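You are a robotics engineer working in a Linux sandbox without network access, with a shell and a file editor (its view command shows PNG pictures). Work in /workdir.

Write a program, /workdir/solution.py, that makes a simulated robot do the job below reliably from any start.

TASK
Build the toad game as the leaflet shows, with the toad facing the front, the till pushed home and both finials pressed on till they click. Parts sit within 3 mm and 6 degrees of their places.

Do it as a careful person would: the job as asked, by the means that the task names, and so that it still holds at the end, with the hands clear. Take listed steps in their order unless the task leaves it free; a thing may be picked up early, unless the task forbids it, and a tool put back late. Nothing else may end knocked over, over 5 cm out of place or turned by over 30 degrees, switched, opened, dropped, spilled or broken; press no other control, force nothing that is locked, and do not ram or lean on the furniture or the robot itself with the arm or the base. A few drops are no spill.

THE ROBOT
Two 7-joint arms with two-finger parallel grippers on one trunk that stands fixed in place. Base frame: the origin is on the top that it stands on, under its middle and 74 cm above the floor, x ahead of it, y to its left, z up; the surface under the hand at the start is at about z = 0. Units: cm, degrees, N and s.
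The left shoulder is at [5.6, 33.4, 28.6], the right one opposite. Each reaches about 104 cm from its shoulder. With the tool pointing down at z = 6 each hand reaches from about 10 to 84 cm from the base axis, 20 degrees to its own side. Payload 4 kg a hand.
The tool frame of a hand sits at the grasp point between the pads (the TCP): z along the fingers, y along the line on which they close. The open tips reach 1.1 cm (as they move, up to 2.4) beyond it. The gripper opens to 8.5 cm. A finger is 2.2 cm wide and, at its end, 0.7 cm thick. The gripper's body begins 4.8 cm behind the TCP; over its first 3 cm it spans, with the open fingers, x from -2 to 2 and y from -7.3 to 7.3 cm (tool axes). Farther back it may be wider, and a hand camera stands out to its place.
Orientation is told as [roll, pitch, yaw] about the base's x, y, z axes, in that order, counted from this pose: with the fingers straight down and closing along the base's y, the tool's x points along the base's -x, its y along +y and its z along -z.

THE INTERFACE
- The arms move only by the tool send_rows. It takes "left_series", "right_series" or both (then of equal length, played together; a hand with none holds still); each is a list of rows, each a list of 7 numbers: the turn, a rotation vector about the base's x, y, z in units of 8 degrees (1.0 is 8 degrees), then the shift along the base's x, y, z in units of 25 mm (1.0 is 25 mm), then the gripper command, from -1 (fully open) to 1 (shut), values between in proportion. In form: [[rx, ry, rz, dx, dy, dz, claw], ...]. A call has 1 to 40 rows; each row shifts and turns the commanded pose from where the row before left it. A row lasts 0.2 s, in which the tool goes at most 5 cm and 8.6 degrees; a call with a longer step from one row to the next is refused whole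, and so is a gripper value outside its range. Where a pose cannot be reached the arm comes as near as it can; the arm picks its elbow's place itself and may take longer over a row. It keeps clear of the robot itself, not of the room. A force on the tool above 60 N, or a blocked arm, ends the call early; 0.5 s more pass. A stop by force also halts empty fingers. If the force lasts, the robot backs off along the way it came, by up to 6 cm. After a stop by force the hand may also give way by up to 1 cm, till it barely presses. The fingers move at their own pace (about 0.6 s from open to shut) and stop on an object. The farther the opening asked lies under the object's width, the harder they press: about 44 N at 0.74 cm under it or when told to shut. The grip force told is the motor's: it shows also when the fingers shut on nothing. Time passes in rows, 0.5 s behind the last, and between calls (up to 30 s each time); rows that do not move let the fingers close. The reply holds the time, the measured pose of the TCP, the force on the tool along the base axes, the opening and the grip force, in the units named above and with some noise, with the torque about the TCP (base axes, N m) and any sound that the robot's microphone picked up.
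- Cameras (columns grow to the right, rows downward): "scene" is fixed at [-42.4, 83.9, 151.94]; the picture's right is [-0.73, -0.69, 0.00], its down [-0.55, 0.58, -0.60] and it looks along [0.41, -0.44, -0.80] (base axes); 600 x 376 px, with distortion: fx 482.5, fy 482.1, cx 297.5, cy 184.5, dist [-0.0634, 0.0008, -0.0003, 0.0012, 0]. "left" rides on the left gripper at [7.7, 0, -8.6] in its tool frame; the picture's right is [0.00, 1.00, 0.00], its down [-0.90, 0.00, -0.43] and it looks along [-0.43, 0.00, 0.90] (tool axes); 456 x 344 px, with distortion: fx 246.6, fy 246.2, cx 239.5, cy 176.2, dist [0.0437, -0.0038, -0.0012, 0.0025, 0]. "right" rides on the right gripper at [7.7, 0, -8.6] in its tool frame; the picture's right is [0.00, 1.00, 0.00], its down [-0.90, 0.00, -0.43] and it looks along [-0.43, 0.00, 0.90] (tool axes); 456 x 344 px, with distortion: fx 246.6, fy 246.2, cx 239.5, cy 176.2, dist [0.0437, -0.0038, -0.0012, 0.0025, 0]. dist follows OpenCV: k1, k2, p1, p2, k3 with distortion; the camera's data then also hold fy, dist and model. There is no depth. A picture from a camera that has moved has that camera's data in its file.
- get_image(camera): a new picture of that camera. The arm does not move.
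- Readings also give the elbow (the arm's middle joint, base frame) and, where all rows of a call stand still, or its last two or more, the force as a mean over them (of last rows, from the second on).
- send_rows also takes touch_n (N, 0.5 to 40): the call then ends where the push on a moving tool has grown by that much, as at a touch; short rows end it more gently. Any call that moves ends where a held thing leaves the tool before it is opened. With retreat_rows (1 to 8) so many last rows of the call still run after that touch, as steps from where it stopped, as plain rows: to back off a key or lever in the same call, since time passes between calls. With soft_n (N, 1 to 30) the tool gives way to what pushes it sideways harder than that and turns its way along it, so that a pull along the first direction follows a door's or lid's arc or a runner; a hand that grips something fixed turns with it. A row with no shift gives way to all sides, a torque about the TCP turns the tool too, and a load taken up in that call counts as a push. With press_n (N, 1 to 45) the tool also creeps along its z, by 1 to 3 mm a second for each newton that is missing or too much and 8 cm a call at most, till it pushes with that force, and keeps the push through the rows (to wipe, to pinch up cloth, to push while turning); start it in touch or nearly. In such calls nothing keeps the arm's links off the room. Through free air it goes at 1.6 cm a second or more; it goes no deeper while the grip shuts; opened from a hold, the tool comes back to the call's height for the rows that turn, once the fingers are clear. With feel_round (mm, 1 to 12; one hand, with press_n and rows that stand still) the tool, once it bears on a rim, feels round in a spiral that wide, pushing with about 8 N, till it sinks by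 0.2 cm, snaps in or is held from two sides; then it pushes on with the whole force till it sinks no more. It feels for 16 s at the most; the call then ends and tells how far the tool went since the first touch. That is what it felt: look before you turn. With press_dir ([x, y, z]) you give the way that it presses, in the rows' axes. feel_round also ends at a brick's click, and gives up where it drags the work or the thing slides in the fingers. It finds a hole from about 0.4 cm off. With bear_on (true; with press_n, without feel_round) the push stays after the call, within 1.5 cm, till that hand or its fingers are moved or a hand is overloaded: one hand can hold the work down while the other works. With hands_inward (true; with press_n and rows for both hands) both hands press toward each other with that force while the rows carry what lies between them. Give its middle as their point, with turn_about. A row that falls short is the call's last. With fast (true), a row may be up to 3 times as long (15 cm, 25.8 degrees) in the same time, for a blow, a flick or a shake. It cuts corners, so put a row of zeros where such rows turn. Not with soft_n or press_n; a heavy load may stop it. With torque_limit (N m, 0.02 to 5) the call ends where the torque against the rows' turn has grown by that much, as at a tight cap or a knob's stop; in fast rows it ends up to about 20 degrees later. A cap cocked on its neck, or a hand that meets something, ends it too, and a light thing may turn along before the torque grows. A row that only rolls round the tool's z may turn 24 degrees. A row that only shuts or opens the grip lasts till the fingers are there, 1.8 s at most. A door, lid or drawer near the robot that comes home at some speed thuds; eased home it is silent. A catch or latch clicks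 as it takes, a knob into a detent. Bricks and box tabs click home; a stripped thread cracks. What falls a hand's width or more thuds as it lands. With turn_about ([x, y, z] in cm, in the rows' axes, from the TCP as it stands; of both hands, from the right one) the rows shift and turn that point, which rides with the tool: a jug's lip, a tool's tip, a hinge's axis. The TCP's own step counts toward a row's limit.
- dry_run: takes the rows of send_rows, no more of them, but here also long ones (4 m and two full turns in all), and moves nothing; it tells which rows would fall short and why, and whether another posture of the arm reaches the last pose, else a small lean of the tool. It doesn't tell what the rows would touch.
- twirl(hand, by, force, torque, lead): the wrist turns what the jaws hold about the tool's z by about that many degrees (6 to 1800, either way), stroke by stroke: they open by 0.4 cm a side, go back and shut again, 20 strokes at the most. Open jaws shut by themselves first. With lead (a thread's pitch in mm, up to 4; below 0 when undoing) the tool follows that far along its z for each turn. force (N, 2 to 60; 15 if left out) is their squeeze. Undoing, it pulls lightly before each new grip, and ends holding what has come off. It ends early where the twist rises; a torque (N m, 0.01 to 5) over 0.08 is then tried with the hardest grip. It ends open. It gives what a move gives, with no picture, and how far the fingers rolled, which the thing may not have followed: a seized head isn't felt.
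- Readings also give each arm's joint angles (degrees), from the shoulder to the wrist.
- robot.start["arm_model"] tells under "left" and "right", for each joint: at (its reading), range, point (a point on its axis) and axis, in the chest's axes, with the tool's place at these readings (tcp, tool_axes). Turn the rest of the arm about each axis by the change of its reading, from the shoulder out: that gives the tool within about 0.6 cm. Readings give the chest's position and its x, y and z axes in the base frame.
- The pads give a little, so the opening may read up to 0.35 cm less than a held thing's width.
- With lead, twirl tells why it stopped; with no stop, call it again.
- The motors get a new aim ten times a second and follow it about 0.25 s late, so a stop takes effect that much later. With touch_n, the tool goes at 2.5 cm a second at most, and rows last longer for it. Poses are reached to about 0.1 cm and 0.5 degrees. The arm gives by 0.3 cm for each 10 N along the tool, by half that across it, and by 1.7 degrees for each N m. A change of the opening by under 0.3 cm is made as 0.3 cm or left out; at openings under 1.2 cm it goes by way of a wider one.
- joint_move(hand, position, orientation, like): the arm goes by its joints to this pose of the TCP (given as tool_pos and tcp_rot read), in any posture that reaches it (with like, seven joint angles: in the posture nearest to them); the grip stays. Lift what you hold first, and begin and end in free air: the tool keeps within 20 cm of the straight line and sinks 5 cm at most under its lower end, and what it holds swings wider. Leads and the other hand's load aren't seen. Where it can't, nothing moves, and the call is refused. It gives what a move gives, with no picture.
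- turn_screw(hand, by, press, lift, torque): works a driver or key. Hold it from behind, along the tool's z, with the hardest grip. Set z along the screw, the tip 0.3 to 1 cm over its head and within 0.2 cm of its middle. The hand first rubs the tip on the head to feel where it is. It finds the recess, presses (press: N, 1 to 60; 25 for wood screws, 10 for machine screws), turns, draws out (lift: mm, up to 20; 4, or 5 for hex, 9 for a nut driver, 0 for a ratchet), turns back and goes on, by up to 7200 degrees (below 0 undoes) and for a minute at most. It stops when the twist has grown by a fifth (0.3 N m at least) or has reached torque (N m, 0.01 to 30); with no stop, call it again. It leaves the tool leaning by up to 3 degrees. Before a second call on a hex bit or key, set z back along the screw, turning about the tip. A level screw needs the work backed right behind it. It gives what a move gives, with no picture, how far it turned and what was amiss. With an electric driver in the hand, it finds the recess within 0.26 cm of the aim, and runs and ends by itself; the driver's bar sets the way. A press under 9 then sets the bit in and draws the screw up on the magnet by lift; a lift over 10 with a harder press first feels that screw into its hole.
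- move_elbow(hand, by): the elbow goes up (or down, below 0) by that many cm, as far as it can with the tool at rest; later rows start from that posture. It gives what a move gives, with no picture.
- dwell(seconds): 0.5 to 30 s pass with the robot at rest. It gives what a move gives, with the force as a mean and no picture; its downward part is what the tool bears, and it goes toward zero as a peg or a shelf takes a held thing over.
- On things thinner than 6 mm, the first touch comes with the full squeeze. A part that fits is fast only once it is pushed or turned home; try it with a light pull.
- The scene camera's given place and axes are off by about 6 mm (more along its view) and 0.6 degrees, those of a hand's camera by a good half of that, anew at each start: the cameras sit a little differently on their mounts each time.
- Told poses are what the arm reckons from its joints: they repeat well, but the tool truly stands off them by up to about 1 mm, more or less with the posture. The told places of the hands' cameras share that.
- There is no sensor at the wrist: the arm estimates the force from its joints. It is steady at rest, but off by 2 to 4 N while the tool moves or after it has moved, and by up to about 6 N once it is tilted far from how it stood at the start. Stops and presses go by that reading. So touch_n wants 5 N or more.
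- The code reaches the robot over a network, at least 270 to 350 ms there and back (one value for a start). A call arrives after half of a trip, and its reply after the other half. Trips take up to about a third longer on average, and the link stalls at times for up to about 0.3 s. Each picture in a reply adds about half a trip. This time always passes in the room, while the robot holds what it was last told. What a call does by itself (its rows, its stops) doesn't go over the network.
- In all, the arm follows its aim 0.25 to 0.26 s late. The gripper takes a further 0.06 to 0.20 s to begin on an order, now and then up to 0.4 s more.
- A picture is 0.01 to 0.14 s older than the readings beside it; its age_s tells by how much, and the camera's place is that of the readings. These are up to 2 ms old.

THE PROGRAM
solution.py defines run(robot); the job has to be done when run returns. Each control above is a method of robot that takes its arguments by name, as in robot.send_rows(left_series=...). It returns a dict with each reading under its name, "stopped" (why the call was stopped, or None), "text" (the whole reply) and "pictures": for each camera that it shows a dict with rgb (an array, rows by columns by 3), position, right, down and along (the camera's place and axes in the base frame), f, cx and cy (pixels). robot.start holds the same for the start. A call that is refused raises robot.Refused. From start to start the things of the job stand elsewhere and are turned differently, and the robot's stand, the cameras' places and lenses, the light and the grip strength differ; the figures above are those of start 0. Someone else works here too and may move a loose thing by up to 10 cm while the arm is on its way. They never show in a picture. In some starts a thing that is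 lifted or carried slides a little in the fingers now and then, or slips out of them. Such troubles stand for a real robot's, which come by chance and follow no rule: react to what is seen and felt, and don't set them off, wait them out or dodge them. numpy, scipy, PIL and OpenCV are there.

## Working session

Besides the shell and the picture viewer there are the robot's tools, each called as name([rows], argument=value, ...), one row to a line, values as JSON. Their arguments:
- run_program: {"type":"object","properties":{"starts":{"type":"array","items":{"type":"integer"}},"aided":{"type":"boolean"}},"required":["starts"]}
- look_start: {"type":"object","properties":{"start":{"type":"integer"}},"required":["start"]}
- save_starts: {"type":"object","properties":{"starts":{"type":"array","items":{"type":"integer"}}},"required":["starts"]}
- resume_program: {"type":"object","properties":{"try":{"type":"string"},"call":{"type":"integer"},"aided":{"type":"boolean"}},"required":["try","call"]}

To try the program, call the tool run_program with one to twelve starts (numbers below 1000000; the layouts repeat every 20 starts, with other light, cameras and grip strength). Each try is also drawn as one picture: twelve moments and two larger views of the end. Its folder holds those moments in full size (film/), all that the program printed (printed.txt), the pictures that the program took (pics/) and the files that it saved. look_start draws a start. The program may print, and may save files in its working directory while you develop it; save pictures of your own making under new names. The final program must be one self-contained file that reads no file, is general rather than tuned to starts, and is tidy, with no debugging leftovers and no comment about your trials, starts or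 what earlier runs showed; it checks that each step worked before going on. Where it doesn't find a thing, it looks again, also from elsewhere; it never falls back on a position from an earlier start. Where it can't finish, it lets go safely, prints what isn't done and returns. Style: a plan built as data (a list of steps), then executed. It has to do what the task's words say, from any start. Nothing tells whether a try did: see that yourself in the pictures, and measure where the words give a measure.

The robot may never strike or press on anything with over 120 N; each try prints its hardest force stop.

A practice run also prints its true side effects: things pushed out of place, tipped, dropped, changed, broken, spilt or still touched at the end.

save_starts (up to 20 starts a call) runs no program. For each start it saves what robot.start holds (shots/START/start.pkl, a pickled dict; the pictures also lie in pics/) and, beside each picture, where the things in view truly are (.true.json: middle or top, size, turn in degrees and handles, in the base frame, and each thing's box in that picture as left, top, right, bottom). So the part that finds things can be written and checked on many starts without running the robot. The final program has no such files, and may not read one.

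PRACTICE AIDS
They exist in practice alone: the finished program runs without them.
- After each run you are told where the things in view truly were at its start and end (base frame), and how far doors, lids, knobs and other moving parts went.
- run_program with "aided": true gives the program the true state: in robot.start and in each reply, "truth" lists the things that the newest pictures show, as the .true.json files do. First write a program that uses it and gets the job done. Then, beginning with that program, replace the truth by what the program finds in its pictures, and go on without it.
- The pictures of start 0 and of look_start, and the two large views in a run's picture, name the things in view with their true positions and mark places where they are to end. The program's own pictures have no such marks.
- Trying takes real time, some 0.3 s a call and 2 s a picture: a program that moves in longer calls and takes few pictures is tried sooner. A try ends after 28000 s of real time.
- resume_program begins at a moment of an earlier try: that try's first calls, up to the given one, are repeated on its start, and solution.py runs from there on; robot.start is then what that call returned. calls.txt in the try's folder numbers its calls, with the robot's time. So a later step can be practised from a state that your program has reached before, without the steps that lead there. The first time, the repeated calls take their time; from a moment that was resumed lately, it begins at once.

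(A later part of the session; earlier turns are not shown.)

run_program(starts=[102,103,105,107,109,110,112,114,115,117,118,119], aided=true)

```text
start 102: the program ran to its end; ended at 855 s after 428 calls; force stops 0; side effects: none; picture: runs/019_start102/film.png
truly, at the start (base frame, cm): toad game cabinet middle [24.7, 15.4, 7.9], turned -174.0 degrees; back wall middle [29.0, 44.5, 5.0], turned 0.0 degrees; side wall middle [29.0, 39.0, 4.6], turned 0.0 degrees; side wall middle [29.0, 33.5, 4.6], turned 0.0 degrees; brass toad middle [30.9, -6.3, 3.5], turned -92.0 degrees; brass mill middle [37.3, -6.5, 1.9], turned -92.0 degrees; brass bridge middle [31.3, -13.5, 2.7], turned -2.0 degrees; brass bridge middle [32.0, -20.1, 2.7], turned 42.0 degrees; score till middle [22.7, -12.1, 2.3], turned -92.0 degrees; brass finial middle [37.4, -12.4, 1.9], turned 163.0 degrees; brass finial middle [37.5, -19.5, 2.4], turned -92.0 degrees; toad game leaflet middle [57.1, -19.0, 13.3], turned -88.0 degrees; brass parts board middle [29.2, -12.3, 1.0], turned -92.0 degrees; wall board rack middle [29.0, 39.0, 1.1], turned -90.0 degrees
truly, at the end (base frame, cm): toad game cabinet middle [24.7, 15.4, 7.9], turned -174.0 degrees; back wall middle [25.5, 7.5, 11.2], turned 5.0 degrees; side wall middle [34.5, 16.3, 10.8], turned -84.0 degrees; side wall middle [14.8, 14.4, 10.8], turned -84.0 degrees; brass toad middle [24.8, 13.0, 9.1], turned -174.0 degrees; brass mill middle [24.2, 19.9, 8.8], turned -174.0 degrees; brass bridge middle [30.2, 20.1, 8.3], turned 6.0 degrees; brass bridge middle [18.3, 19.0, 8.3], turned 5.0 degrees; score till middle [23.9, 22.6, 2.9], turned -174.0 degrees; brass finial middle [15.6, 6.5, 16.6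], turned 29.0 degrees; brass finial middle [35.3, 8.5, 16.6], turned -176.0 degrees; wall board rack middle [29.0, 39.0, 1.1], turned -90.0 degrees
744 till: the fingers didn't get hold of the till
855 The toad game is built.

start 103: the program ran to its end; ended at 859 s after 426 calls; force stops 0; side effects: none; picture: runs/019_start103/film.png
truly, at the start (base frame, cm): toad game cabinet middle [37.0, 8.6, 7.9], turned -15.0 degrees; back wall middle [34.0, 39.5, 5.0], turned 0.0 degrees; side wall middle [34.0, 34.0, 4.6], turned 0.0 degrees; side wall middle [34.0, 28.5, 4.6], turned 0.0 degrees; brass toad middle [36.1, -11.0, 3.5], turned -90.0 degrees; brass mill middle [42.5, -11.0, 1.9], turned -90.0 degrees; brass bridge middle [36.7, -18.2, 2.7], turned 0.0 degrees; brass bridge middle [35.2, -25.5, 2.7], turned -10.0 degrees; score till middle [25.9, -15.6, 2.3], turned 102.0 degrees; brass finial middle [41.8, -18.1, 1.9], turned -98.0 degrees; brass finial middle [43.0, -24.0, 2.4], turned -90.0 degrees; toad game leaflet middle [59.9, -27.3, 13.3], turned -90.0 degrees; brass parts board middle [34.5, -17.0, 1.0], turned -90.0 degrees; wall board rack middle [34.0, 34.0, 1.1], turned -90.0 degrees
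truly, at the end (base frame, cm): toad game cabinet middle [36.9, 8.6, 7.9], turned -16.0 degrees; back wall middle [39.1, 16.2, 11.2], turned -16.0 degrees; side wall middle [46.5, 6.0, 10.8], turned 74.0 degrees; side wall middle [27.5, 11.3, 10.8], turned 74.0 degrees; brass toad middle [37.6, 10.9, 9.1], turned -16.0 degrees; brass mill middle [35.7, 4.1, 8.8], turned 165.0 degrees; brass bridge middle [30.1, 6.2, 8.3], turned -16.0 degrees; brass bridge middle [41.6, 2.9, 8.3], turned 164.0 degrees; score till middle [34.9, 1.6, 2.9], turned -16.0 degrees; brass finial middle [48.6, 13.6, 16.6], turned 95.0 degrees; brass finial middle [29.5, 18.9, 16.6], turned -176.0 degrees; wall board rack middle [34.0, 34.2, 1.1], turned -90.0 degrees; toad game leaflet middle [59.9, -27.3, 13.3], turned -90.0 degrees
228 left bridge: the fingers didn't get hold of the bridge
859 The toad game is built.

start 105: the program ran to its end; ended at 741 s after 374 calls; force stops 0; side effects: none; picture: runs/019_start105/film.png
truly, at the start (base frame, cm): toad game cabinet middle [30.9, 6.6, 7.9], turned -166.0 degrees; back wall middle [29.0, 39.5, 5.0], turned 0.0 degrees; side wall middle [29.0, 34.0, 4.6], turned 0.0 degrees; side wall middle [29.0, 28.5, 4.6], turned 0.0 degrees; brass toad middle [31.4, -12.9, 3.5], turned -81.0 degrees; brass mill middle [37.5, -11.0, 1.9], turned -90.0 degrees; brass bridge middle [33.5, -18.5, 2.7], turned -121.0 degrees; brass bridge middle [31.7, -23.4, 2.7], turned 0.0 degrees; score till middle [23.0, -17.0, 2.3], turned -90.0 degrees; brass finial middle [38.0, -19.5, 2.4], turned -90.0 degrees; brass finial middle [38.0, -24.0, 2.4], turned -90.0 degrees; toad game leaflet middle [55.7, -22.8, 13.3], turned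 -89.0 degrees; brass parts board middle [29.5, -17.0, 1.0], turned -90.0 degrees; wall board rack middle [29.0, 34.0, 1.1], turned -90.0 degrees
truly, at the end (base frame, cm): toad game cabinet middle [30.9, 6.6, 7.9], turned -166.0 degrees; back wall middle [32.9, -1.0, 11.2], turned 14.0 degrees; side wall middle [21.3, 4.2, 10.8], turned -76.0 degrees; side wall middle [40.5, 9.0, 10.8], turned -76.0 degrees; brass toad middle [31.6, 4.3, 9.1], turned -166.0 degrees; brass mill middle [29.8, 11.1, 8.8], turned -165.0 degrees; brass bridge middle [35.7, 12.2, 8.3], turned 14.0 degrees; brass bridge middle [24.1, 9.3, 8.3], turned -166.0 degrees; brass finial middle [23.3, -3.5, 16.6], turned -94.0 degrees; wall board rack middle [29.0, 34.0, 1.1], turned -90.0 degrees; toad game leaflet middle [55.7, -22.8, 13.3], turned -89.0 degrees
741 The toad game is built.

start 107: the program ran to its end; ended at 988 s after 470 calls; force stops 0; side effects: none; picture: runs/019_start107/film.png
truly, at the start (base frame, cm): toad game cabinet middle [33.1, 4.6, 7.9], turned -153.0 degrees; back wall middle [34.0, 34.5, 5.0], turned 0.0 degrees; side wall middle [34.0, 29.0, 4.6], turned 0.0 degrees; side wall middle [34.0, 23.5, 4.6], turned 0.0 degrees; brass toad middle [36.1, -16.0, 3.5], turned -90.0 degrees; brass mill middle [42.5, -16.0, 1.9], turned -90.0 degrees; brass bridge middle [29.4, -30.1, 2.7], turned 176.0 degrees; brass bridge middle [36.5, -22.6, 2.7], turned -130.0 degrees; score till middle [28.0, -22.0, 2.3], turned -90.0 degrees; brass finial middle [43.8, -21.5, 1.9], turned 26.0 degrees; brass finial middle [43.0, -29.0, 2.4], turned -90.0 degrees; toad game leaflet middle [60.9, -30.2, 13.3], turned -86.0 degrees; brass parts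 board middle [34.5, -22.0, 1.0], turned -90.0 degrees
truly, at the end (base frame, cm): toad game cabinet middle [33.1, 4.6, 7.9], turned -153.0 degrees; back wall middle [36.8, -2.4, 11.2], turned -153.0 degrees; side wall middle [24.3, 0.1, 10.8], turned -63.0 degrees; side wall middle [42.0, 9.1, 10.8], turned -63.0 degrees; brass toad middle [34.2, 2.4, 9.1], turned -153.0 degrees; brass mill middle [31.1, 8.7, 8.8], turned 28.0 degrees; brass bridge middle [25.9, 5.6, 8.3], turned -153.0 degrees; brass bridge middle [36.5, 11.0, 8.3], turned 27.0 degrees; brass finial middle [28.0, -6.9, 16.6], turned -143.0 degrees; wall board rack middle [34.0, 29.0, 1.1], turned -90.0 degrees; toad game leaflet middle [60.9, -30.2, 13.3], turned -86.0 degrees
202 mill: the fingers didn't get hold of the mill
398 back wall: the back wall slipped out of the fingers
869 till: the fingers didn't get hold of the till
988 The toad game is built.

start 109: the program ran to its end; ended at 1222 s after 563 calls; force stops 0; side effects: none; picture: runs/019_start109/film.png
truly, at the start (base frame, cm): toad game cabinet middle [31.9, 0.4, 7.9], turned 5.0 degrees; back wall middle [29.0, 34.5, 5.0], turned 0.0 degrees; side wall middle [29.0, 29.0, 4.6], turned 0.0 degrees; side wall middle [29.0, 23.5, 4.6], turned 0.0 degrees; brass toad middle [31.1, -16.0, 3.5], turned -90.0 degrees; brass mill middle [37.5, -16.0, 1.9], turned -90.0 degrees; brass bridge middle [33.4, -23.2, 2.7], turned 108.0 degrees; brass bridge middle [31.7, -28.4, 2.7], turned 0.0 degrees; score till middle [23.0, -22.0, 2.3], turned -90.0 degrees; brass finial middle [37.5, -26.5, 1.9], turned -159.0 degrees; brass finial middle [37.7, -30.6, 2.0], turned 55.0 degrees; toad game leaflet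 middle [56.3, -22.2, 13.3], turned -89.0 degrees; brass parts board middle [29.5, -22.0, 1.0], turned -90.0 degrees; wall board rack middle [29.0, 29.0, 1.1], turned -90.0 degrees
truly, at the end (base frame, cm): toad game cabinet middle [31.9, 0.4, 7.9], turned 5.0 degrees; back wall middle [31.3, 8.3, 11.2], turned 5.0 degrees; side wall middle [41.8, 1.2, 10.8], turned 95.0 degrees; side wall middle [22.1, -0.3, 10.8], turned 95.0 degrees; brass toad middle [31.8, 2.9, 9.1], turned 5.0 degrees; brass mill middle [32.3, -4.1, 8.8], turned -175.0 degrees; brass bridge middle [26.2, -4.2, 8.3], turned -175.0 degrees; brass bridge middle [38.2, -3.2, 8.3], turned -175.0 degrees; score till middle [32.6, -6.8, 2.9], turned 5.0 degrees; brass finial middle [41.1, 9.1, 16.6], turned 162.0 degrees; brass finial middle [21.4, 7.5, 16.6], turned 24.0 degrees; wall board rack middle [29.0, 28.9, 1.1], turned -90.0 degrees
846 right finial: the finial slipped out of the fingers
987 right finial: the finial slipped out of the fingers
1110 till: the till slipped out of the fingers
1222 The toad game is built.

start 110: the program ran to its end; ended at 748 s after 393 calls; force stops 0; side effects: none; picture: runs/019_start110/film.png
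truly, at the start (base frame, cm): toad game cabinet middle [31.1, -0.6, 7.9], turned 174.0 degrees; back wall middle [34.0, 29.5, 5.0], turned 0.0 degrees; side wall middle [34.0, 24.0, 4.6], turned 0.0 degrees; side wall middle [34.0, 18.5, 4.6], turned 0.0 degrees; brass toad middle [35.4, -22.6, 3.5], turned -82.0 degrees; brass mill middle [41.8, -21.7, 1.9], turned -82.0 degrees; brass bridge middle [37.0, -29.6, 2.7], turned 8.0 degrees; brass bridge middle [37.7, -34.8, 2.7], turned 8.0 degrees; score till middle [28.2, -29.6, 2.3], turned -82.0 degrees; brass finial middle [43.4, -30.1, 2.4], turned -82.0 degrees; brass finial middle [44.0, -34.5, 2.4], turned -82.0 degrees; brass parts board middle [34.7, -28.7, 1.0], turned -82.0 degrees; toad game leaflet middle [60.7, -28.8, 13.3], turned -91.0 degrees; wall board rack middle [34.0, 24.0, 1.1], turned -90.0 degrees
truly, at the end (base frame, cm): toad game cabinet middle [31.1, -0.6, 7.9], turned 174.0 degrees; back wall middle [30.2, -8.5, 11.2], turned 174.0 degrees; side wall middle [21.3, 0.5, 10.8], turned -96.0 degrees; side wall middle [41.0, -1.7, 10.8], turned -96.0 degrees; brass toad middle [30.9, -3.0, 9.1], turned 174.0 degrees; brass mill middle [31.6, 3.9, 8.8], turned -6.0 degrees; brass bridge middle [37.5, 2.9, 8.3], turned 173.0 degrees; brass bridge middle [25.6, 4.2, 8.3], turned -6.0 degrees; brass finial middle [20.4, -7.4, 16.6], turned -175.0 degrees; brass finial middle [40.1, -9.5, 16.6], turned 85.0 degrees; brass parts board middle [34.7, -28.7, 1.0], turned -82.0 degrees; wall board rack middle [34.0, 24.0, 1.1], turned -90.0 degrees; toad game leaflet middle [60.7, -28.8, 13.3], turned -91.0 degrees
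748 The toad game is built.

start 112: the program ran to its end; ended at 1139 s after 541 calls; force stops 0; side effects: none; picture: runs/019_start112/film.png
truly, at the start (base frame, cm): toad game cabinet middle [21.8, -0.2, 7.9], turned -92.0 degrees; back wall middle [29.0, 29.5, 5.0], turned 0.0 degrees; side wall middle [29.0, 24.0, 4.6], turned 0.0 degrees; side wall middle [29.0, 18.5, 4.6], turned 0.0 degrees; brass toad middle [31.9, -21.4, 3.5], turned -96.0 degrees; brass mill middle [38.2, -22.0, 1.9], turned -96.0 degrees; brass bridge middle [31.8, -28.6, 2.7], turned -6.0 degrees; brass bridge middle [31.2, -33.8, 2.7], turned -6.0 degrees; score till middle [23.2, -26.5, 2.3], turned -96.0 degrees; brass finial middle [37.3, -27.0, 1.9], turned 132.0 degrees; brass finial middle [38.9, -32.1, 1.9], turned -11.0 degrees; toad game leaflet middle [56.4, -31.3, 13.3], turned -92.0 degrees; brass parts board middle [29.7, -27.2, 1.0], turned -96.0 degrees
truly, at the end (base frame, cm): toad game cabinet middle [25.0, -0.2, 7.9], turned -92.0 degrees; back wall middle [32.8, -0.4, 11.2], turned 88.0 degrees; side wall middle [24.7, -10.0, 10.8], turned -2.0 degrees; side wall middle [25.2, 9.6, 10.8], turned -2.0 degrees; brass toad middle [27.3, -0.2, 9.1], turned -92.0 degrees; brass mill middle [20.3, 0.0, 8.8], turned 88.0 degrees; brass bridge middle [20.9, 5.9, 8.3], turned 88.0 degrees; brass bridge middle [20.6, -6.0, 8.3], turned 88.0 degrees; score till middle [17.7, 0.1, 2.9], turned -92.0 degrees; brass finial middle [33.2, 9.5, 16.6], turned 85.0 degrees; brass finial middle [32.6, -10.3, 16.6], turned -176.0 degrees; toad game leaflet middle [56.4, -31.3, 13.3], turned -92.0 degrees; brass parts board middle [29.7, -27.2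, 1.0], turned -96.0 degrees; wall board rack middle [29.0, 23.9, 1.1], turned -90.0 degrees
673 left finial: the finial slipped out of the fingers
1139 The toad game is built.

start 114: the program ran to its end; ended at 873 s after 434 calls; force stops 0; side effects: none; picture: runs/019_start114/film.png
truly, at the start (base frame, cm): toad game cabinet middle [30.7, -1.0, 7.9], turned -167.0 degrees; back wall middle [29.0, 29.5, 5.0], turned 0.0 degrees; side wall middle [29.0, 24.0, 4.6], turned 0.0 degrees; side wall middle [29.0, 18.5, 4.6], turned 0.0 degrees; brass toad middle [31.9, -21.1, 3.5], turned -88.0 degrees; brass mill middle [38.3, -20.9, 1.9], turned -88.0 degrees; brass bridge middle [32.7, -28.3, 2.7], turned 2.0 degrees; brass bridge middle [32.9, -33.5, 2.7], turned 2.0 degrees; score till middle [24.0, -27.3, 2.3], turned -88.0 degrees; brass finial middle [39.1, -29.4, 2.4], turned -88.0 degrees; brass finial middle [39.2, -33.9, 2.4], turned -88.0 degrees; toad game leaflet middle [55.6, -27.2, 13.3], turned -91.0 degrees; brass parts board middle [30.5, -27.1, 1.0], turned -88.0 degrees
truly, at the end (base frame, cm): toad game cabinet middle [30.7, -1.1, 7.9], turned -167.0 degrees; back wall middle [32.6, -8.7, 11.2], turned 13.0 degrees; side wall middle [21.1, -3.4, 10.8], turned -77.0 degrees; side wall middle [40.4, 1.2, 10.8], turned -77.0 degrees; brass toad middle [31.2, -3.5, 9.1], turned -167.0 degrees; brass mill middle [29.5, 3.4, 8.8], turned 13.0 degrees; brass bridge middle [35.5, 4.4, 8.3], turned -166.0 degrees; brass bridge middle [23.8, 1.6, 8.3], turned -167.0 degrees; score till middle [29.1, 6.1, 2.9], turned -167.0 degrees; brass finial middle [42.2, -6.4, 16.6], turned 112.0 degrees; brass finial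 middle [22.9, -11.0, 16.6], turned -83.0 degrees; toad game leaflet middle [55.6, -27.2, 13.3], turned -91.0 degrees; brass parts board middle [30.5, -27.1, 1.0], turned -88.0 degrees; wall board rack middle [29.0, 24.1, 1.1], turned -90.0 degrees
737 till: the cabinet isn't where it was
781 till: the cabinet can't be found
873 The toad game is built.

start 115: the program ran to its end; ended at 914 s after 452 calls; force stops 0; side effects: none; picture: runs/019_start115/film.png
truly, at the start (base frame, cm): toad game cabinet middle [32.2, 4.3, 7.9], turned -21.0 degrees; back wall middle [34.0, 34.5, 5.0], turned 0.0 degrees; side wall middle [34.0, 29.0, 4.6], turned 0.0 degrees; side wall middle [34.0, 23.5, 4.6], turned 0.0 degrees; brass toad middle [36.9, -17.3, 3.5], turned -90.0 degrees; brass mill middle [43.3, -17.3, 1.9], turned -90.0 degrees; brass bridge middle [37.4, -24.5, 2.7], turned 0.0 degrees; brass bridge middle [37.4, -29.7, 2.7], turned 0.0 degrees; score till middle [27.0, -24.3, 2.3], turned 10.0 degrees; brass finial middle [43.7, -25.9, 2.4], turned -90.0 degrees; brass finial middle [44.9, -32.0, 2.1], turned -80.0 degrees; brass parts board middle [35.2, -23.3, 1.0], turned -90.0 degrees; toad game leaflet middle [60.2, -27.4, 13.3], turned -96.0 degrees; wall board rack middle [34.0, 29.0, 1.1], turned -90.0 degrees
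truly, at the end (base frame, cm): toad game cabinet middle [32.2, 4.3, 7.9], turned -21.0 degrees; back wall middle [35.1, 11.8, 11.2], turned -21.0 degrees; side wall middle [41.5, 0.9, 10.8], turned 69.0 degrees; side wall middle [23.0, 7.9, 10.8], turned 69.0 degrees; brass toad middle [33.1, 6.6, 9.1], turned -21.0 degrees; brass mill middle [30.6, 0.1, 8.8], turned -21.0 degrees; brass bridge middle [25.2, 2.6, 8.3], turned -21.0 degrees; brass bridge middle [36.4, -1.7, 8.3], turned 159.0 degrees; score till middle [29.6, -2.5, 2.9], turned -21.0 degrees; brass finial middle [25.8, 15.3, 16.6], turned 16.0 degrees; brass finial middle [44.3, 8.2, 16.6], turned -83.0 degrees; wall board rack middle [34.0, 29.1, 1.1], turned -90.0 degrees; toad game leaflet middle [60.2, -27.4, 13.3], turned -96.0 degrees; brass parts board middle [35.2, -23.3, 1.0], turned -90.0 degrees
701 right finial: the fingers didn't get hold of the finial
914 The toad game is built.

start 117: the program ran to its end; ended at 1070 s after 446 calls; force stops 0; side effects: none; picture: runs/019_start117/film.png
truly, at the start (base frame, cm): toad game cabinet middle [30.8, -1.7, 7.9], turned -96.0 degrees; back wall middle [34.0, 29.5, 5.0], turned 0.0 degrees; side wall middle [34.0, 24.0, 4.6], turned 0.0 degrees; side wall middle [34.0, 18.5, 4.6], turned 0.0 degrees; brass toad middle [36.1, -21.0, 3.5], turned -90.0 degrees; brass mill middle [42.5, -21.0, 1.9], turned -90.0 degrees; brass bridge middle [38.2, -27.3, 2.7], turned -6.0 degrees; brass bridge middle [36.7, -33.4, 2.7], turned 0.0 degrees; score till middle [28.0, -27.0, 2.3], turned -90.0 degrees; brass finial middle [43.0, -29.5, 2.4], turned -90.0 degrees; brass finial middle [43.0, -34.0, 2.4], turned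 -90.0 degrees; toad game leaflet middle [58.8, -36.7, 13.3], turned -91.0 degrees; brass parts board middle [34.5, -27.0, 1.0], turned -90.0 degrees
truly, at the end (base frame, cm): toad game cabinet middle [30.8, -1.7, 7.9], turned -95.0 degrees; back wall middle [38.7, -2.4, 11.2], turned 85.0 degrees; side wall middle [29.9, -11.6, 10.8], turned -5.0 degrees; side wall middle [31.8, 8.1, 10.8], turned -5.0 degrees; brass toad middle [33.1, -1.9, 9.1], turned -95.0 degrees; brass mill middle [26.2, -1.3, 8.8], turned -95.0 degrees; brass bridge middle [27.2, 4.6, 8.3], turned 85.0 degrees; brass bridge middle [26.0, -7.2, 8.3], turned 84.0 degrees; score till middle [28.0, -27.0, 2.3], turned -90.0 degrees; brass finial middle [43.0, -29.5, 2.4], turned -90.0 degrees; brass finial middle [39.6, 7.4, 16.6], turned -10.0 degrees; toad game leaflet middle [58.8, -36.7, 13.3], turned -91.0 degrees; brass parts board middle [34.5, -27.0, 1.0], turned -90.0 degrees; wall board rack middle [34.0, 23.9, 1.1], turned -90.0 degrees
738 right finial: the part can't be reached
759 right finial: the part can't be reached
787 right finial: the part can't be reached
816 right finial: the part can't be reached
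839 right finial: the part can't be reached
868 right finial: the part can't be reached
892 right finial: the part can't be reached
916 right finial: the part can't be reached
939 right finial: the part can't be reached
962 right finial: the part can't be reached
990 right finial: the part can't be reached
1013 right finial: the part can't be reached
1040 right finial: the part can't be reached
1064 right finial: the part can't be reached
1070 Not done: right finial, till

start 118: the program ran to its end; ended at 876 s after 443 calls; force stops 0; side effects: none; picture: runs/019_start118/film.png
truly, at the start (base frame, cm): toad game cabinet middle [34.3, 14.5, 7.9], turned -96.0 degrees; back wall middle [34.0, 44.5, 5.0], turned 0.0 degrees; side wall middle [34.0, 39.0, 4.6], turned 0.0 degrees; side wall middle [34.0, 33.5, 4.6], turned 0.0 degrees; brass toad middle [37.5, -7.0, 3.5], turned -93.0 degrees; brass mill middle [43.9, -7.3, 1.9], turned -93.0 degrees; brass bridge middle [36.9, -13.5, 2.7], turned 79.0 degrees; brass bridge middle [37.5, -19.5, 2.7], turned -3.0 degrees; score till middle [29.1, -12.7, 2.3], turned -93.0 degrees; brass finial middle [44.0, -15.9, 2.4], turned -93.0 degrees; brass finial middle [43.8, -20.3, 2.4], turned -93.0 degrees; brass parts board middle [35.6, -13.0, 1.0], turned -93.0 degrees; toad game leaflet middle [61.0, -18.5, 13.3], turned -92.0 degrees; wall board rack middle [34.0, 39.0, 1.1], turned -90.0 degrees
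truly, at the end (base frame, cm): toad game cabinet middle [35.2, 13.7, 7.9], turned -90.0 degrees; back wall middle [43.0, 13.7, 11.2], turned 90.0 degrees; side wall middle [34.2, 3.7, 12.4], turned 2.0 degrees; side wall middle [35.1, 23.6, 10.8], turned 0.0 degrees; brass toad middle [37.6, 13.7, 9.1], turned -91.0 degrees; brass mill middle [30.6, 13.8, 8.8], turned 90.0 degrees; brass bridge middle [31.0, 19.7, 8.3], turned 90.0 degrees; brass bridge middle [30.9, 7.7, 8.3], turned 90.0 degrees; score till middle [27.9, 13.7, 2.9], turned -90.0 degrees; brass finial middle [43.1, 3.8, 16.6], turned 15.0 degrees; brass finial middle [43.0, 23.6, 16.6], turned 177.0 degrees; wall board rack middle [34.0, 39.1, 1.1], turned -90.0 degrees
496 right wall: the side wall slipped out of the fingers
876 The toad game is built.

start 119: the program ran to its end; ended at 1080 s after 519 calls; force stops 0; side effects: none; picture: runs/019_start119/film.png
truly, at the start (base frame, cm): toad game cabinet middle [25.5, -5.5, 7.9], turned -116.0 degrees; back wall middle [34.0, 24.5, 5.0], turned 0.0 degrees; side wall middle [34.0, 19.0, 4.6], turned 0.0 degrees; side wall middle [34.0, 13.5, 4.6], turned 0.0 degrees; brass toad middle [37.0, -26.2, 3.5], turned -92.0 degrees; brass mill middle [43.4, -26.5, 1.9], turned -92.0 degrees; brass bridge middle [37.3, -33.4, 2.7], turned -2.0 degrees; brass bridge middle [37.4, -36.8, 2.7], turned -7.0 degrees; score till middle [28.7, -31.9, 2.3], turned -92.0 degrees; brass finial middle [42.8, -32.9, 1.9], turned -84.0 degrees; brass finial middle [43.0, -50.0, 1.1], turned -60.0 degrees; toad game leaflet middle [60.0, -31.6, 13.3], turned -90.0 degrees; brass parts board middle [35.2, -32.1, 1.0], turned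 -92.0 degrees; wall board rack middle [34.0, 19.0, 1.1], turned -90.0 degrees
truly, at the end (base frame, cm): toad game cabinet middle [25.6, -5.6, 7.9], turned -116.0 degrees; back wall middle [32.7, -9.0, 11.2], turned 64.0 degrees; side wall middle [21.3, -14.5, 10.8], turned -26.0 degrees; side wall middle [30.0, 3.3, 10.8], turned -26.0 degrees; brass toad middle [27.8, -6.6, 9.1], turned -116.0 degrees; brass mill middle [21.5, -3.6, 8.8], turned 64.0 degrees; brass bridge middle [24.5, 1.6, 8.3], turned -116.0 degrees; brass bridge middle [19.2, -9.1, 8.3], turned 64.0 degrees; score till middle [19.0, -2.3, 2.9], turned -116.0 degrees; brass finial middle [28.3, -17.9, 16.6], turned -66.0 degrees; brass parts board middle [35.2, -32.1, 1.0], turned -92.0 degrees; toad game leaflet middle [61.5, -31.6, 13.3], turned -87.0 degrees
257 left bridge: the bridge slipped out of the fingers
648 left finial: the fingers didn't get hold of the finial
1080 The toad game is built.
```

```bash
cd /workdir && ls && wc -l src/* && cat lg.sh
```

```text
build.py
cases.py
chk.py
dev.py
ed.py
ex1.py
exp_small.py
geo.py
lg.sh
lib0.py
lib1.py
lib2.py
m1.py
m2.py
m3.py
m4.py
m5.py
m6.py
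m7.py
m8.py
m9.py
mk.py
pics
runs
shots
solution.py
src
src_014
src_016
src_017
src_018
src_018pre
src_019
start0
t1.py
t10.py
t11.py
t12.py
t13.py
t14.py
t15.py
t16.py
t17.py
t18.py
t19.py
t2.py
t20.py
t21.py
t22.py
t23.py
t24.py
t25.py
t26.py
t27.py
t3.py
t30.py
t31.py
t32.py
t33.py
t34.py
t35.py
t36.py
t37.py
t38.py
t39.py
t4.py
t40.py
t41.py
t42.py
t43.py
t44.py
t45.py
t5.py
t50.py
t51.py
t52.py
t53.py
t6.py
t60.py
t61.py
t62.py
t63.py
t64.py
t7.py
t70.py
t71.py
t72.py
t73.py
t74.py
t75.py
t76.py
t77.py
t78.py
t8.py
t80.py
t81.py
t82.py
t9.py
t_kin.py
tmp
viz.py
    94 src/a_base.py
   153 src/b_shape.py
   181 src/c2_parts.py
    65 src/c_models.py
   388 src/d_view.py
   246 src/e_scene.py
    72 src/k_kin.py
   165 src/l_arm.py
   254 src/m_plan.py
   179 src/n_job.py
   466 src/o_build.py
   144 src/z_dev.py
  2407 total
#!/bin/bash
# lg.sh run from to
awk -F'#' -v a=$2 -v b=$3 '$1>=a && $1<=b' /workdir/runs/$1/log.txt | sed 's/ q \[[^]]*\]//' | cut -c1-${4:-170}
```

```bash
cd /workdir && cat src/o_build.py
```

```text
MOST_TRIES = 14


class Builder(Workshop):
    """Carries out the steps of a plan."""

    def __init__(self, robot, plan):
        super().__init__(robot)
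        self.plan, self.doubted = plan, set()
        self.actions = {
            "set in": self.set_in, "slide down": self.slide_down, "slide in": self.slide_in,
            "check facing": self.check_facing, "press down": partial(self.press, forces=[12]),
            "click on": partial(self.press, forces=[25, 45]), "push home": self.push_home}

    def planner(self, part, step, cabinet=None):
        return Planner(self.scene, self.arms, part, step, self.scene.cabinet if cabinet is None else cabinet)

    @property
    def holder(self):
        return next((arm for arm in self.arms if arm.part), None)

    def undone(self):
        fitted = self.scene.fitted
        return [step for step in self.plan if step.name not in fitted or not fitted[step.name].fast]

    def build(self):
        """Works through the plan. It is done when a last look shows every part in its seat."""
        tries = Counter()
        while max(tries.values(), default=0) < MOST_TRIES:
            step = next(iter(self.undone()), None)
            name = step.name if step else "last look"
            try:
                if any(thing.lost for thing in [*self.scene.loose, self.scene.furnishing["cabinet"]]):
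                    self.regain()
                    continue
                if step:
                    self.advance(step)
                else:
                    self.review()
                    if not self.undone():
                        return
            except (Setback, self.robot.Refused) as setback:
                print(f"{name}: {setback}")
            tries[name] += 1

    def advance(self, step):
        """Brings a step on by one carry, or makes its part fast once it is in."""
        if step.name in self.scene.fitted:
            self.actions[step.finish](step)
            self.scene.fitted[step.name].fast = True
        elif arm := self.holder or self.fetch(step):
            try:
                self.deliver(arm, step)
            except Askew as setback:
                print(f"{step.name}: {setback}")
                self.set_aside(self.holder)

    def withdraw(self):
        """Lets go of what is still held and takes the hands clear."""
        for _ in range(3):
            with suppress(Setback, self.robot.Refused):
                if self.holder:
                    self.set_aside(self.holder)
        for arm in self.arms * 2:
            with suppress(Setback, self.robot.Refused):
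                self.park(arm)

    # Checking the work

    def regain(self):
        """Finds again what has been moved or has fallen. A fall may have hit the game, or ended in a seat."""
        scene, cabinet = self.scene, self.scene.furnishing["cabinet"]
        if cabinet.lost:
            self.find_cabinet()
        if scene.fitted and any(part.lost and length(part.middle[:2] - cabinet.middle[:2]) < 14 + part.shape.radius
                                and part.middle[2] > DECK for part in scene.loose):
            self.review()
        places = [part.middle for part in scene.loose if part.lost]
        scene.loose = [part for part in scene.loose if not part.lost]
        self.search(places)
        for step, part in itertools.product(self.plan, list(scene.loose)):
            seated = any(within(part.pose @ twin, cabinet.pose @ step.seat, 0.25, 6) for twin in part.kind.twins)
            if seated and part.kind is step.kind and step.name not in {*scene.fitted, *self.doubted}:
                scene.seat_part(step.name, part, step.seat, not step.finish)
                self.doubted.add(step.name)

    def front_views(self):
        cabinet = self.scene.furnishing["cabinet"]
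        yaws = heading(cabinet.pose[:3, 1]) + np.array([-45, 45])
        return self.views_round(self.looker(cabinet.middle), cabinet.middle, 28, yaws)

    def check_facing(self, step):
        """A square foot also fits its socket turned. Then the part counts as loose, to be taken out again."""
        scene, views = self.scene, self.front_views()
        for view in views:
            self.track_cabinet(view)
        fitted = scene.fitted.pop(step.name)
        turned = [Thing(step.kind, fitted.pose @ turn(Z, angle)) for angle in range(0, 360, 90)]
        merits = [scene.refine(part, views) * max(scene.agreement(part, views).score, 1) for part in turned]
        if max(merits) > 1.1 * merits[0]:
            scene.loose.append(turned[np.argmax(merits)])
            raise Setback("it doesn't face the front")
        scene.fitted[step.name] = fitted

    def review(self):
        """Looks the game over from both sides of its front."""
        scene, views = self.scene, self.front_views()
        self.inspect(views)
        offsets = scene.offsets(views)
        for step in filter(lambda step: step.name in offsets, self.plan):
            if step.insert == "slide in":
                scene.fitted[step.name].fast = offsets[step.name][1] > -0.2
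            elif step.insert == "set in" and length(offsets[step.name]) > 0.5:
                scene.unseat(step.name)

    def inspect(self, views):
        """Strikes from the fitted parts those that the views don't show in their seats."""
        for view in views:
            self.track_cabinet(view)
        for name, part in list(self.scene.fitted.items()):
            if self.scene.gone(part, views):
                self.scene.unseat(name)

    # Taking and leaving parts

    def fetch(self, step):
        """Picks up a part for a step and gives the arm that holds it; or prepares for that and gives None."""
        parts = [part for part in self.scene.loose if part.kind is step.kind]
        on_game = [part for part in parts if self.scene.ground(part.middle) == DECK]
        planners = [self.planner(part, step) for part in on_game or parts]
        if not planners:
            return self.search()
        if not planners[0].can_seat():
            return self.make_room(planners[0].part, step)
        ways = (cheapest(planner.carry(planner.part.pose, carries) for planner in planners) for carries in (1, 2, 3))
        carry = next(filter(None, ways), None) or cheapest(planner.salvage() for planner in planners)
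        if not carry:
            return self.drag(planners[0])
        with self.scene.attempt(carry.arm, carry.source.pose @ carry.grip.tool):
            self.pick_up(carry)
        return carry.arm

    def pick_up(self, carry):
        arm, part, grip, opening = carry.arm, carry.part, carry.grip, carry.source.opening
        part.pose = carry.source.pose
        tool = part.pose @ grip.tool
        out, obstacles = way_out(tool), self.scene.bodies()
        back = next((back for back in (8, 10, 12, 15) if room([shift(back * out) @ tool], OPEN, obstacles) > 0.4), 18)
        self.give_turn(arm)
        arm.opening = OPEN
        self.transit(arm, shift(back * out) @ tool)
        self.confirm(part, arm.look())
        tool = part.pose @ grip.tool
        tips = apply(tool, gripper_shapes(round(opening, 1))[0].corners)
        above = min(np.max(apply(part.pose, part.shape.corners) @ out) - np.min(tips @ out) + 0.6, 8)
        arm.set_fingers(opening)
        arm.close_in(shift(above * out) @ tool)
        arm.feel(tool, 0.5, TOUCH + 1)
        if arm.at(tool, 0.25):
            arm.set_fingers(SHUT)
        closed = arm.tool
        if arm.fits(grip):
            arm.glide(shift(2.5 * out) @ arm.sent, 0.7)
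            if arm.gap > EMPTY and not arm.fits(grip):
                arm.feel(closed)
        if not arm.fits(grip):
            part.lost = True
            arm.set_fingers(opening)
            arm.move(8 * out)
            raise Setback(f"the fingers didn't get hold of the {part.kind.name}")
        arm.part, arm.grip = part, grip._replace(tool=grip.tool @ shift(apply(inv(tool), closed[:3, 3]) * (1, 0, 1)))
        arm.move(5 * Z, 1.5)

    def confirm(self, part, view):
        """Measures a part from close by, and makes sure that it and its neighbours haven't been moved."""
        before = part.middle
        for other in self.scene.loose:
            other.lost = length(other.middle - before) < 16 and self.scene.gone(other, [view])
        support = self.scene.refine(part, [view])
        moved = length(part.middle - before) > 0.6
        part.lost |= support < (0.45 if moved else 0.2)
        if moved or any(other.lost for other in self.scene.loose):
            raise Setback("a part isn't where it was seen")

    def deliver(self, arm, step):
        """Takes the part in a hand to its seat, or to where it can be taken anew."""
        part = arm.part
        if "red" in part.kind.colours and not arm.grip.rough:
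            self.track_part(arm, arm.look())
        planner = self.planner(part, step)
        target = next(filter(None, (planner.onward(arm, arm.grip, carries) for carries in (1, 2, 3))), None)
        if not target:
            raise Askew(f"the {part.kind.name} can't be brought on as it is held")
        if target.place != "seat":
            return (self.set_down if target.place == "table" else self.hand_over)(arm, target)
        seat = inv(self.scene.cabinet) @ target.pose
        self.give_turn(arm)
        with self.scene.attempt(arm, target.pose @ arm.grip.tool):
            self.actions[step.insert](arm, step, seat)
        self.scene.seat_part(step.name, part, seat, not step.finish)
        self.release(arm, target.opening)
        if step.insert == "slide in":
            arm.move(-2 * self.scene.cabinet[:3, 1], 0.8)
        arm.move(3 * Z, 0.8)
        arm.go(raised(arm.sent, OVER_GAME))
        arm.set_fingers(OPEN)
        self.inspect([arm.look()])

    def release(self, arm, opening):
        arm.part = None
        arm.set_fingers(opening)

    def set_aside(self, arm):
        target = self.planner(arm.part, None).riddance(arm, arm.grip)
        if not target:
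            raise Setback("there is no place to set the part down")
        self.set_down(arm, target)

    def set_down(self, arm, target):
        part, tool = arm.part, target.pose @ arm.grip.tool
        self.give_turn(arm)
        self.transit(arm, shift(0, 0, 2 + part.shape.radius) @ tool)
        arm.feel(shift(0, 0, -0.8) @ tool, 0.5)
        part.lost = True
        self.release(arm, target.opening)
        arm.move(7 * way_out(tool), 1.5)
        self.explore(part.middle)
        self.search([part.middle])

    def hand_over(self, giver, target):
        """Holds a part out, and lets go of it once the other hand has it."""
        def aside(arm, tool):
            return shift(0, 14 * arm.outward, 0) @ tool @ shift(0, 0, -8)

        part, taker = giver.part, giver.other
        self.give_turn(giver)
        self.transit(giver, target.pose @ giver.grip.tool)
        part.pose = part.pose @ target.twin
        taker.opening, taker.parked = OPEN, False
        self.transit(taker, aside(taker, part.pose @ target.grip.tool))
        taker.go(part.pose @ target.grip.tool @ shift(0, 0, -8), 2)
        seen, _ = settle(part, [taker.look()], (0.3, 0.3, 0.3, 3, 3, 3), hands([giver.tool], giver.gap))
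        tool = seen @ target.grip.tool
        taker.set_fingers(target.opening)
        taker.feel(tool, 0.5, TOUCH + 3)
        if taker.at(tool, 0.4):
            taker.set_fingers(SHUT)
        if taker.fits(target.grip):
            self.release(giver, giver.gap + 1.6)
            taker.part, taker.grip = part, target.grip
        idle = giver if taker.part else taker
        idle.set_fingers(max(idle.opening, target.opening))
        clear = aside(idle, idle.sent)
        idle.go(idle.sent @ shift(0, 0, -8), 1.5)
        idle.go(clear)
        self.park(idle)
        if idle is taker:
            raise Askew(f"the {part.kind.name} couldn't be handed over")

    # Bringing parts into their seats

    def aim(self, arm, seat, offset):
        """The tool's pose that puts the part in its seat, but for an offset in the cabinet's frame."""
        return self.scene.cabinet @ shift(offset) @ seat @ arm.grip.tool

    def sight(self, arm, follow=True):
        view = arm.look()
        self.track_cabinet(view)
        if not arm.fits(arm.grip):
            raise Askew(f"the {arm.part.kind.name} has shifted in the fingers")
        if follow and "red" in arm.part.kind.colours:
            self.track_part(arm, view)

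    def short_by(self, arm, seat, back=Z):
        """How far each corner of the part in the hand still is from its seat, along a direction of the cabinet."""
        part = inv(self.scene.cabinet) @ arm.tool @ inv(arm.grip.tool)
        return (apply(part, arm.part.shape.corners) - apply(seat, arm.part.shape.corners)) @ back

    def set_in(self, arm, step, seat):
        """Lowers a small part into its socket or onto its pin. A touch on the rim tells how deep it then has to go."""
        gate = step.gates[0][2]
        self.transit(arm, self.aim(arm, seat, max(gate + 2, 18.5 - seat[2, 3]) * Z))
        for side in 1, -1, 1:
            self.sight(arm)
            beside = side * np.array(step.beside)
            arm.go(self.aim(arm, seat, beside + (gate + 1.6) * Z))
            arm.feel(self.aim(arm, seat, beside + (gate - 0.7) * Z))
            slid = self.short_by(arm, seat).mean() - gate
            if -0.4 < slid < 1.4:
                arm.grip = arm.grip._replace(tool=arm.grip.tool @ shift(slid * arm.tool[2, :3]))
                arm.move(GAP * Z)
                self.sight(arm)
                arm.close_in(self.aim(arm, seat, (gate + GAP) * Z))
                arm.feel(self.aim(arm, seat, -0.4 * Z))
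                if self.short_by(arm, seat).mean() > 0.28:
                    arm.press(10, feel_round=2)
                    arm.feel(shift(0, 0, -gate - 1) @ arm.sent)
                if self.short_by(arm, seat).mean() < 0.28:
                    return
            arm.move(2.5 * Z, 1)
        raise Askew(f"the {step.name} won't go in")

    def slide_down(self, arm, step, seat):
        """Threads a wall's ends into their grooves and slides it down to the deck."""
        leaning = seat @ turn(Y, 1 - len(step.gates))       # a side wall's top keeps off the tall groove's bottom
        self.transit(arm, self.aim(arm, leaning, step.gates[0] + 3.5 * Z))
        self.sight(arm)
        for gate in step.gates:
            if not any(self.thread(arm, leaning, gate, width) for width in (0.12, 0.18, 0.18, 0.25)):
                raise Askew(f"the {step.name} won't enter its grooves")
        for _ in range(4):
            arm.feel(self.aim(arm, seat, -0.8 * Z), 0.5, TOUCH + 2)
            left = self.short_by(arm, seat).mean()
            if left < 2.2:
                return
            arm.glide(self.aim(arm, seat, (left + 0.5) * Z), 0.4, touch_n=2 * TOUCH)
            self.sight(arm)
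        raise Askew(f"the {step.name} sticks in its grooves")

    def thread(self, arm, seat, gate, width):
        """Wriggles a wall's foot down into the mouths of its grooves; backs out if it won't enter."""
        arm.feel(self.aim(arm, seat, gate + 1.1 * Z), 0.5)
        self.sight(arm)
        arm.go(self.aim(arm, seat, gate + 0.4 * Z))
        angles, heights = np.linspace(0, 10 * np.pi, 40), np.linspace(0.3, -0.8, 40)
        wriggles = [shift(width * np.sin(angle), width * np.cos(angle), 0) @ turn(Z, 3.5 * width * np.sin(1.4 * angle))
                    for angle in angles]
        arm.play([self.aim(arm, seat @ wriggle, gate + height * Z) for wriggle, height in zip(wriggles, heights)],
                 touch_n=TOUCH + 3)
        arm.feel(self.aim(arm, seat, gate - 1.6 * Z))
        self.sight(arm, follow=gate[2] > 5)     # lower down, the posts hide the wall's end
        depth = gate[2] - self.short_by(arm, seat)
        if depth.min() < 0.8:
            arm.move((depth.max() + 1.1) * Z, 0.7)
        return depth.min() >= 0.8

    def slide_in(self, arm, step, seat):
        """Lines the till up before its opening and slides it nearly home."""
        for rise in 0, 0, -0.25, 0.25:
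            gate = step.gates[0] + rise * Z
            self.transit(arm, self.aim(arm, seat, gate - GAP * Y + 14 * Z))
            self.sight(arm)
            arm.go(self.aim(arm, seat, gate - GAP * Y + 2 * Z))
            self.track_part(arm, arm.look())
            try:
                if self.enter(arm, seat, gate):
                    arm.feel(self.aim(arm, seat, (0, -AJAR, 0.1)), 0.4, TOUCH + 5)
                    with suppress(Setback):
                        self.track_cabinet(arm.look())
                    if self.short_by(arm, seat, -Y).mean() < 2.5:
                        return
            finally:
                if arm.part and self.short_by(arm, seat, -Y).mean() >= 2.5:
                    arm.glide(self.aim(arm, seat, gate - GAP * Y), 0.5)
        raise Askew("the till won't go in")

    def enter(self, arm, seat, gate):
        """Leads one corner of the till into the opening, lays it against the side and swings the other in."""
        cocked = seat @ about((5, 6, 0), turn(Z, 4))
        for pose, offset, guarded in ((cocked, (-0.3, -GAP, 0), True), (cocked, (-0.3, 0.45, 0), True),
                                      (cocked, (0.17, 0.45, 0), False), (seat, (0.15, 0.45, 0), True),
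                                      (seat, (0.03, 1.6, 0), True)):
            goal = self.aim(arm, pose, gate + offset)
            arm.feel(goal, 0.25) if guarded else arm.glide(goal, 0.15)
            if not arm.at(goal, 0.3, 1.5):
                return False
        self.sight(arm)
        return self.short_by(arm, seat, -Y).mean() < -gate[1] - 1

    def bring_fingertips(self, poses, lift):
        """Takes the handier arm's shut fingers to above the easiest of some poses; gives that arm and pose."""
        obstacles = self.scene.bodies()
        arm, pose = min(itertools.product(self.arms, poses), key=lambda pair: (
            pair[0].strain(pair[1]) + 2 * pair[0].parked + apart(pair[0].tool, pair[1])[1] / 90
            - 20 * room([shift(0, 0, 0.3) @ pair[1]], SHUT, obstacles, 0.2)))
        self.give_turn(arm)
        arm.opening = SHUT
        self.transit(arm, shift(0, 0, lift) @ pose)
        return arm, pose

    def press(self, step, forces):
        """Presses on a part with the shut fingers, harder till it clicks. A touch then tells whether it is down."""
        top = crown(*self.scene.fitted[step.name]) + fingertip(SHUT) * Z
        arm, pressing = self.bring_fingertips([shift(top) @ turn(Z, yaw) @ DOWN for yaw in range(0, 360, 30)], 3)
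        arm.set_fingers(SHUT)

        def height():
            arm.feel(shift(0, 0, -0.7) @ pressing)
            return (arm.tool - pressing)[2, 3]

        found = height()
        for force in forces if found > -0.4 else []:
            heard = arm.press(force, 6)
            found = height()
            if "snap" in heard or "click" in heard:
                break
        arm.glide(shift(0, 0, 1.5) @ arm.sent, 1)
        arm.go(raised(arm.sent, OVER_GAME))
        if abs(found) > 0.3:
            self.scene.unseat(step.name)
            self.doubted.add(step.name)
            raise Setback("it doesn't sit at the height of its seat")

    def push_home(self, step):
        """Pushes on the till's knob with the shut fingers, a little past where it is home."""
        till = self.scene.fitted[step.name].pose
        inward = till[:3, 1]
        arm, start = self.bring_fingertips([till @ shift(0, -6.3, 0.8 + fingertip(SHUT)) @ turn(Z, yaw) @ DOWN
                                            for yaw in (-90, 90)], 10)
        arm.go(start, 0.5, touch_n=TOUCH + 3)
        arm.glide(shift(2.9 * inward) @ start, 0.25, touch_n=30)
        arm.move(-1.5 * inward, 0.8)
        arm.go(raised(arm.sent, OVER_GAME))

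    # Making room

    def drag(self, planner):
        """Slides a wall that can't be gripped where it lies to where it can."""
        drag, planner.part.lost = planner.dragging(), True
        if not drag:
            raise Setback("the part can't be reached")
        arm, start = drag.arm, drag.way[0]
        self.give_turn(arm)
        arm.opening = SPREAD
        self.transit(arm, shift(0, 0, 8) @ start)
        arm.feel(shift(0, 0, -1) @ start, 0.5)
        touch = shift(0, 0, (arm.tool - start)[2, 3])
        planner.part.pose = drag.landing
        arm.play([touch @ tool for tool in [start] * 3 + drag.way], press_n=8)
        arm.move(8 * Z, 1.5)

    def make_room(self, till, step):
        """Pushes the cabinet back a little, if something stands in the till's way."""
        scene = self.scene
        for distance in np.arange(1, 4.6, 0.5):
            planner = self.planner(till, step, scene.cabinet @ shift(0, distance, 0))
            if clearance([Body(CABINET, planner.cabinet)], planner.around, 1) > 0.3 and planner.can_seat():
                break
        else:
            raise Setback("there is no room at the seat")
        pushers = [(arm, scene.cabinet @ shift(0, -10.1, 4.7 + fingertip(OPEN)) @ turn(Z, yaw) @ DOWN)
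                   for arm in self.arms for yaw in (-90, 90)]
        arm, tool = min(pushers, key=lambda pusher: pusher[0].strain(pusher[1]) + pusher[0].parked
                        - 10 * room([shift(-0.8 * scene.cabinet[:3, 1]) @ pusher[1]], OPEN, planner.around))
        inward = scene.cabinet[:3, 1]
        self.give_turn(arm)
        arm.opening = OPEN
        self.transit(arm, shift(10 * Z - 0.8 * inward) @ tool)
        self.track_cabinet(arm.look())
        arm.go(shift(-0.8 * inward) @ tool, 0.5, touch_n=TOUCH + 3)
        arm.glide(shift((distance + 0.2) * inward) @ tool, 0.3, touch_n=25)
        arm.move(-0.8 * inward)
        arm.move(10 * Z)
        scene.furnishing["cabinet"].lost = True


def run(robot):
    builder = Builder(robot, PLAN)
    try:
        builder.survey()
        builder.build()
    except (Setback, robot.Refused) as setback:
        print(f"Giving up: {setback}")
    builder.withdraw()
    undone = [step.name for step in builder.undone()]
    print("Not done: " + ", ".join(undone) if undone else "The toad game is built.")
```

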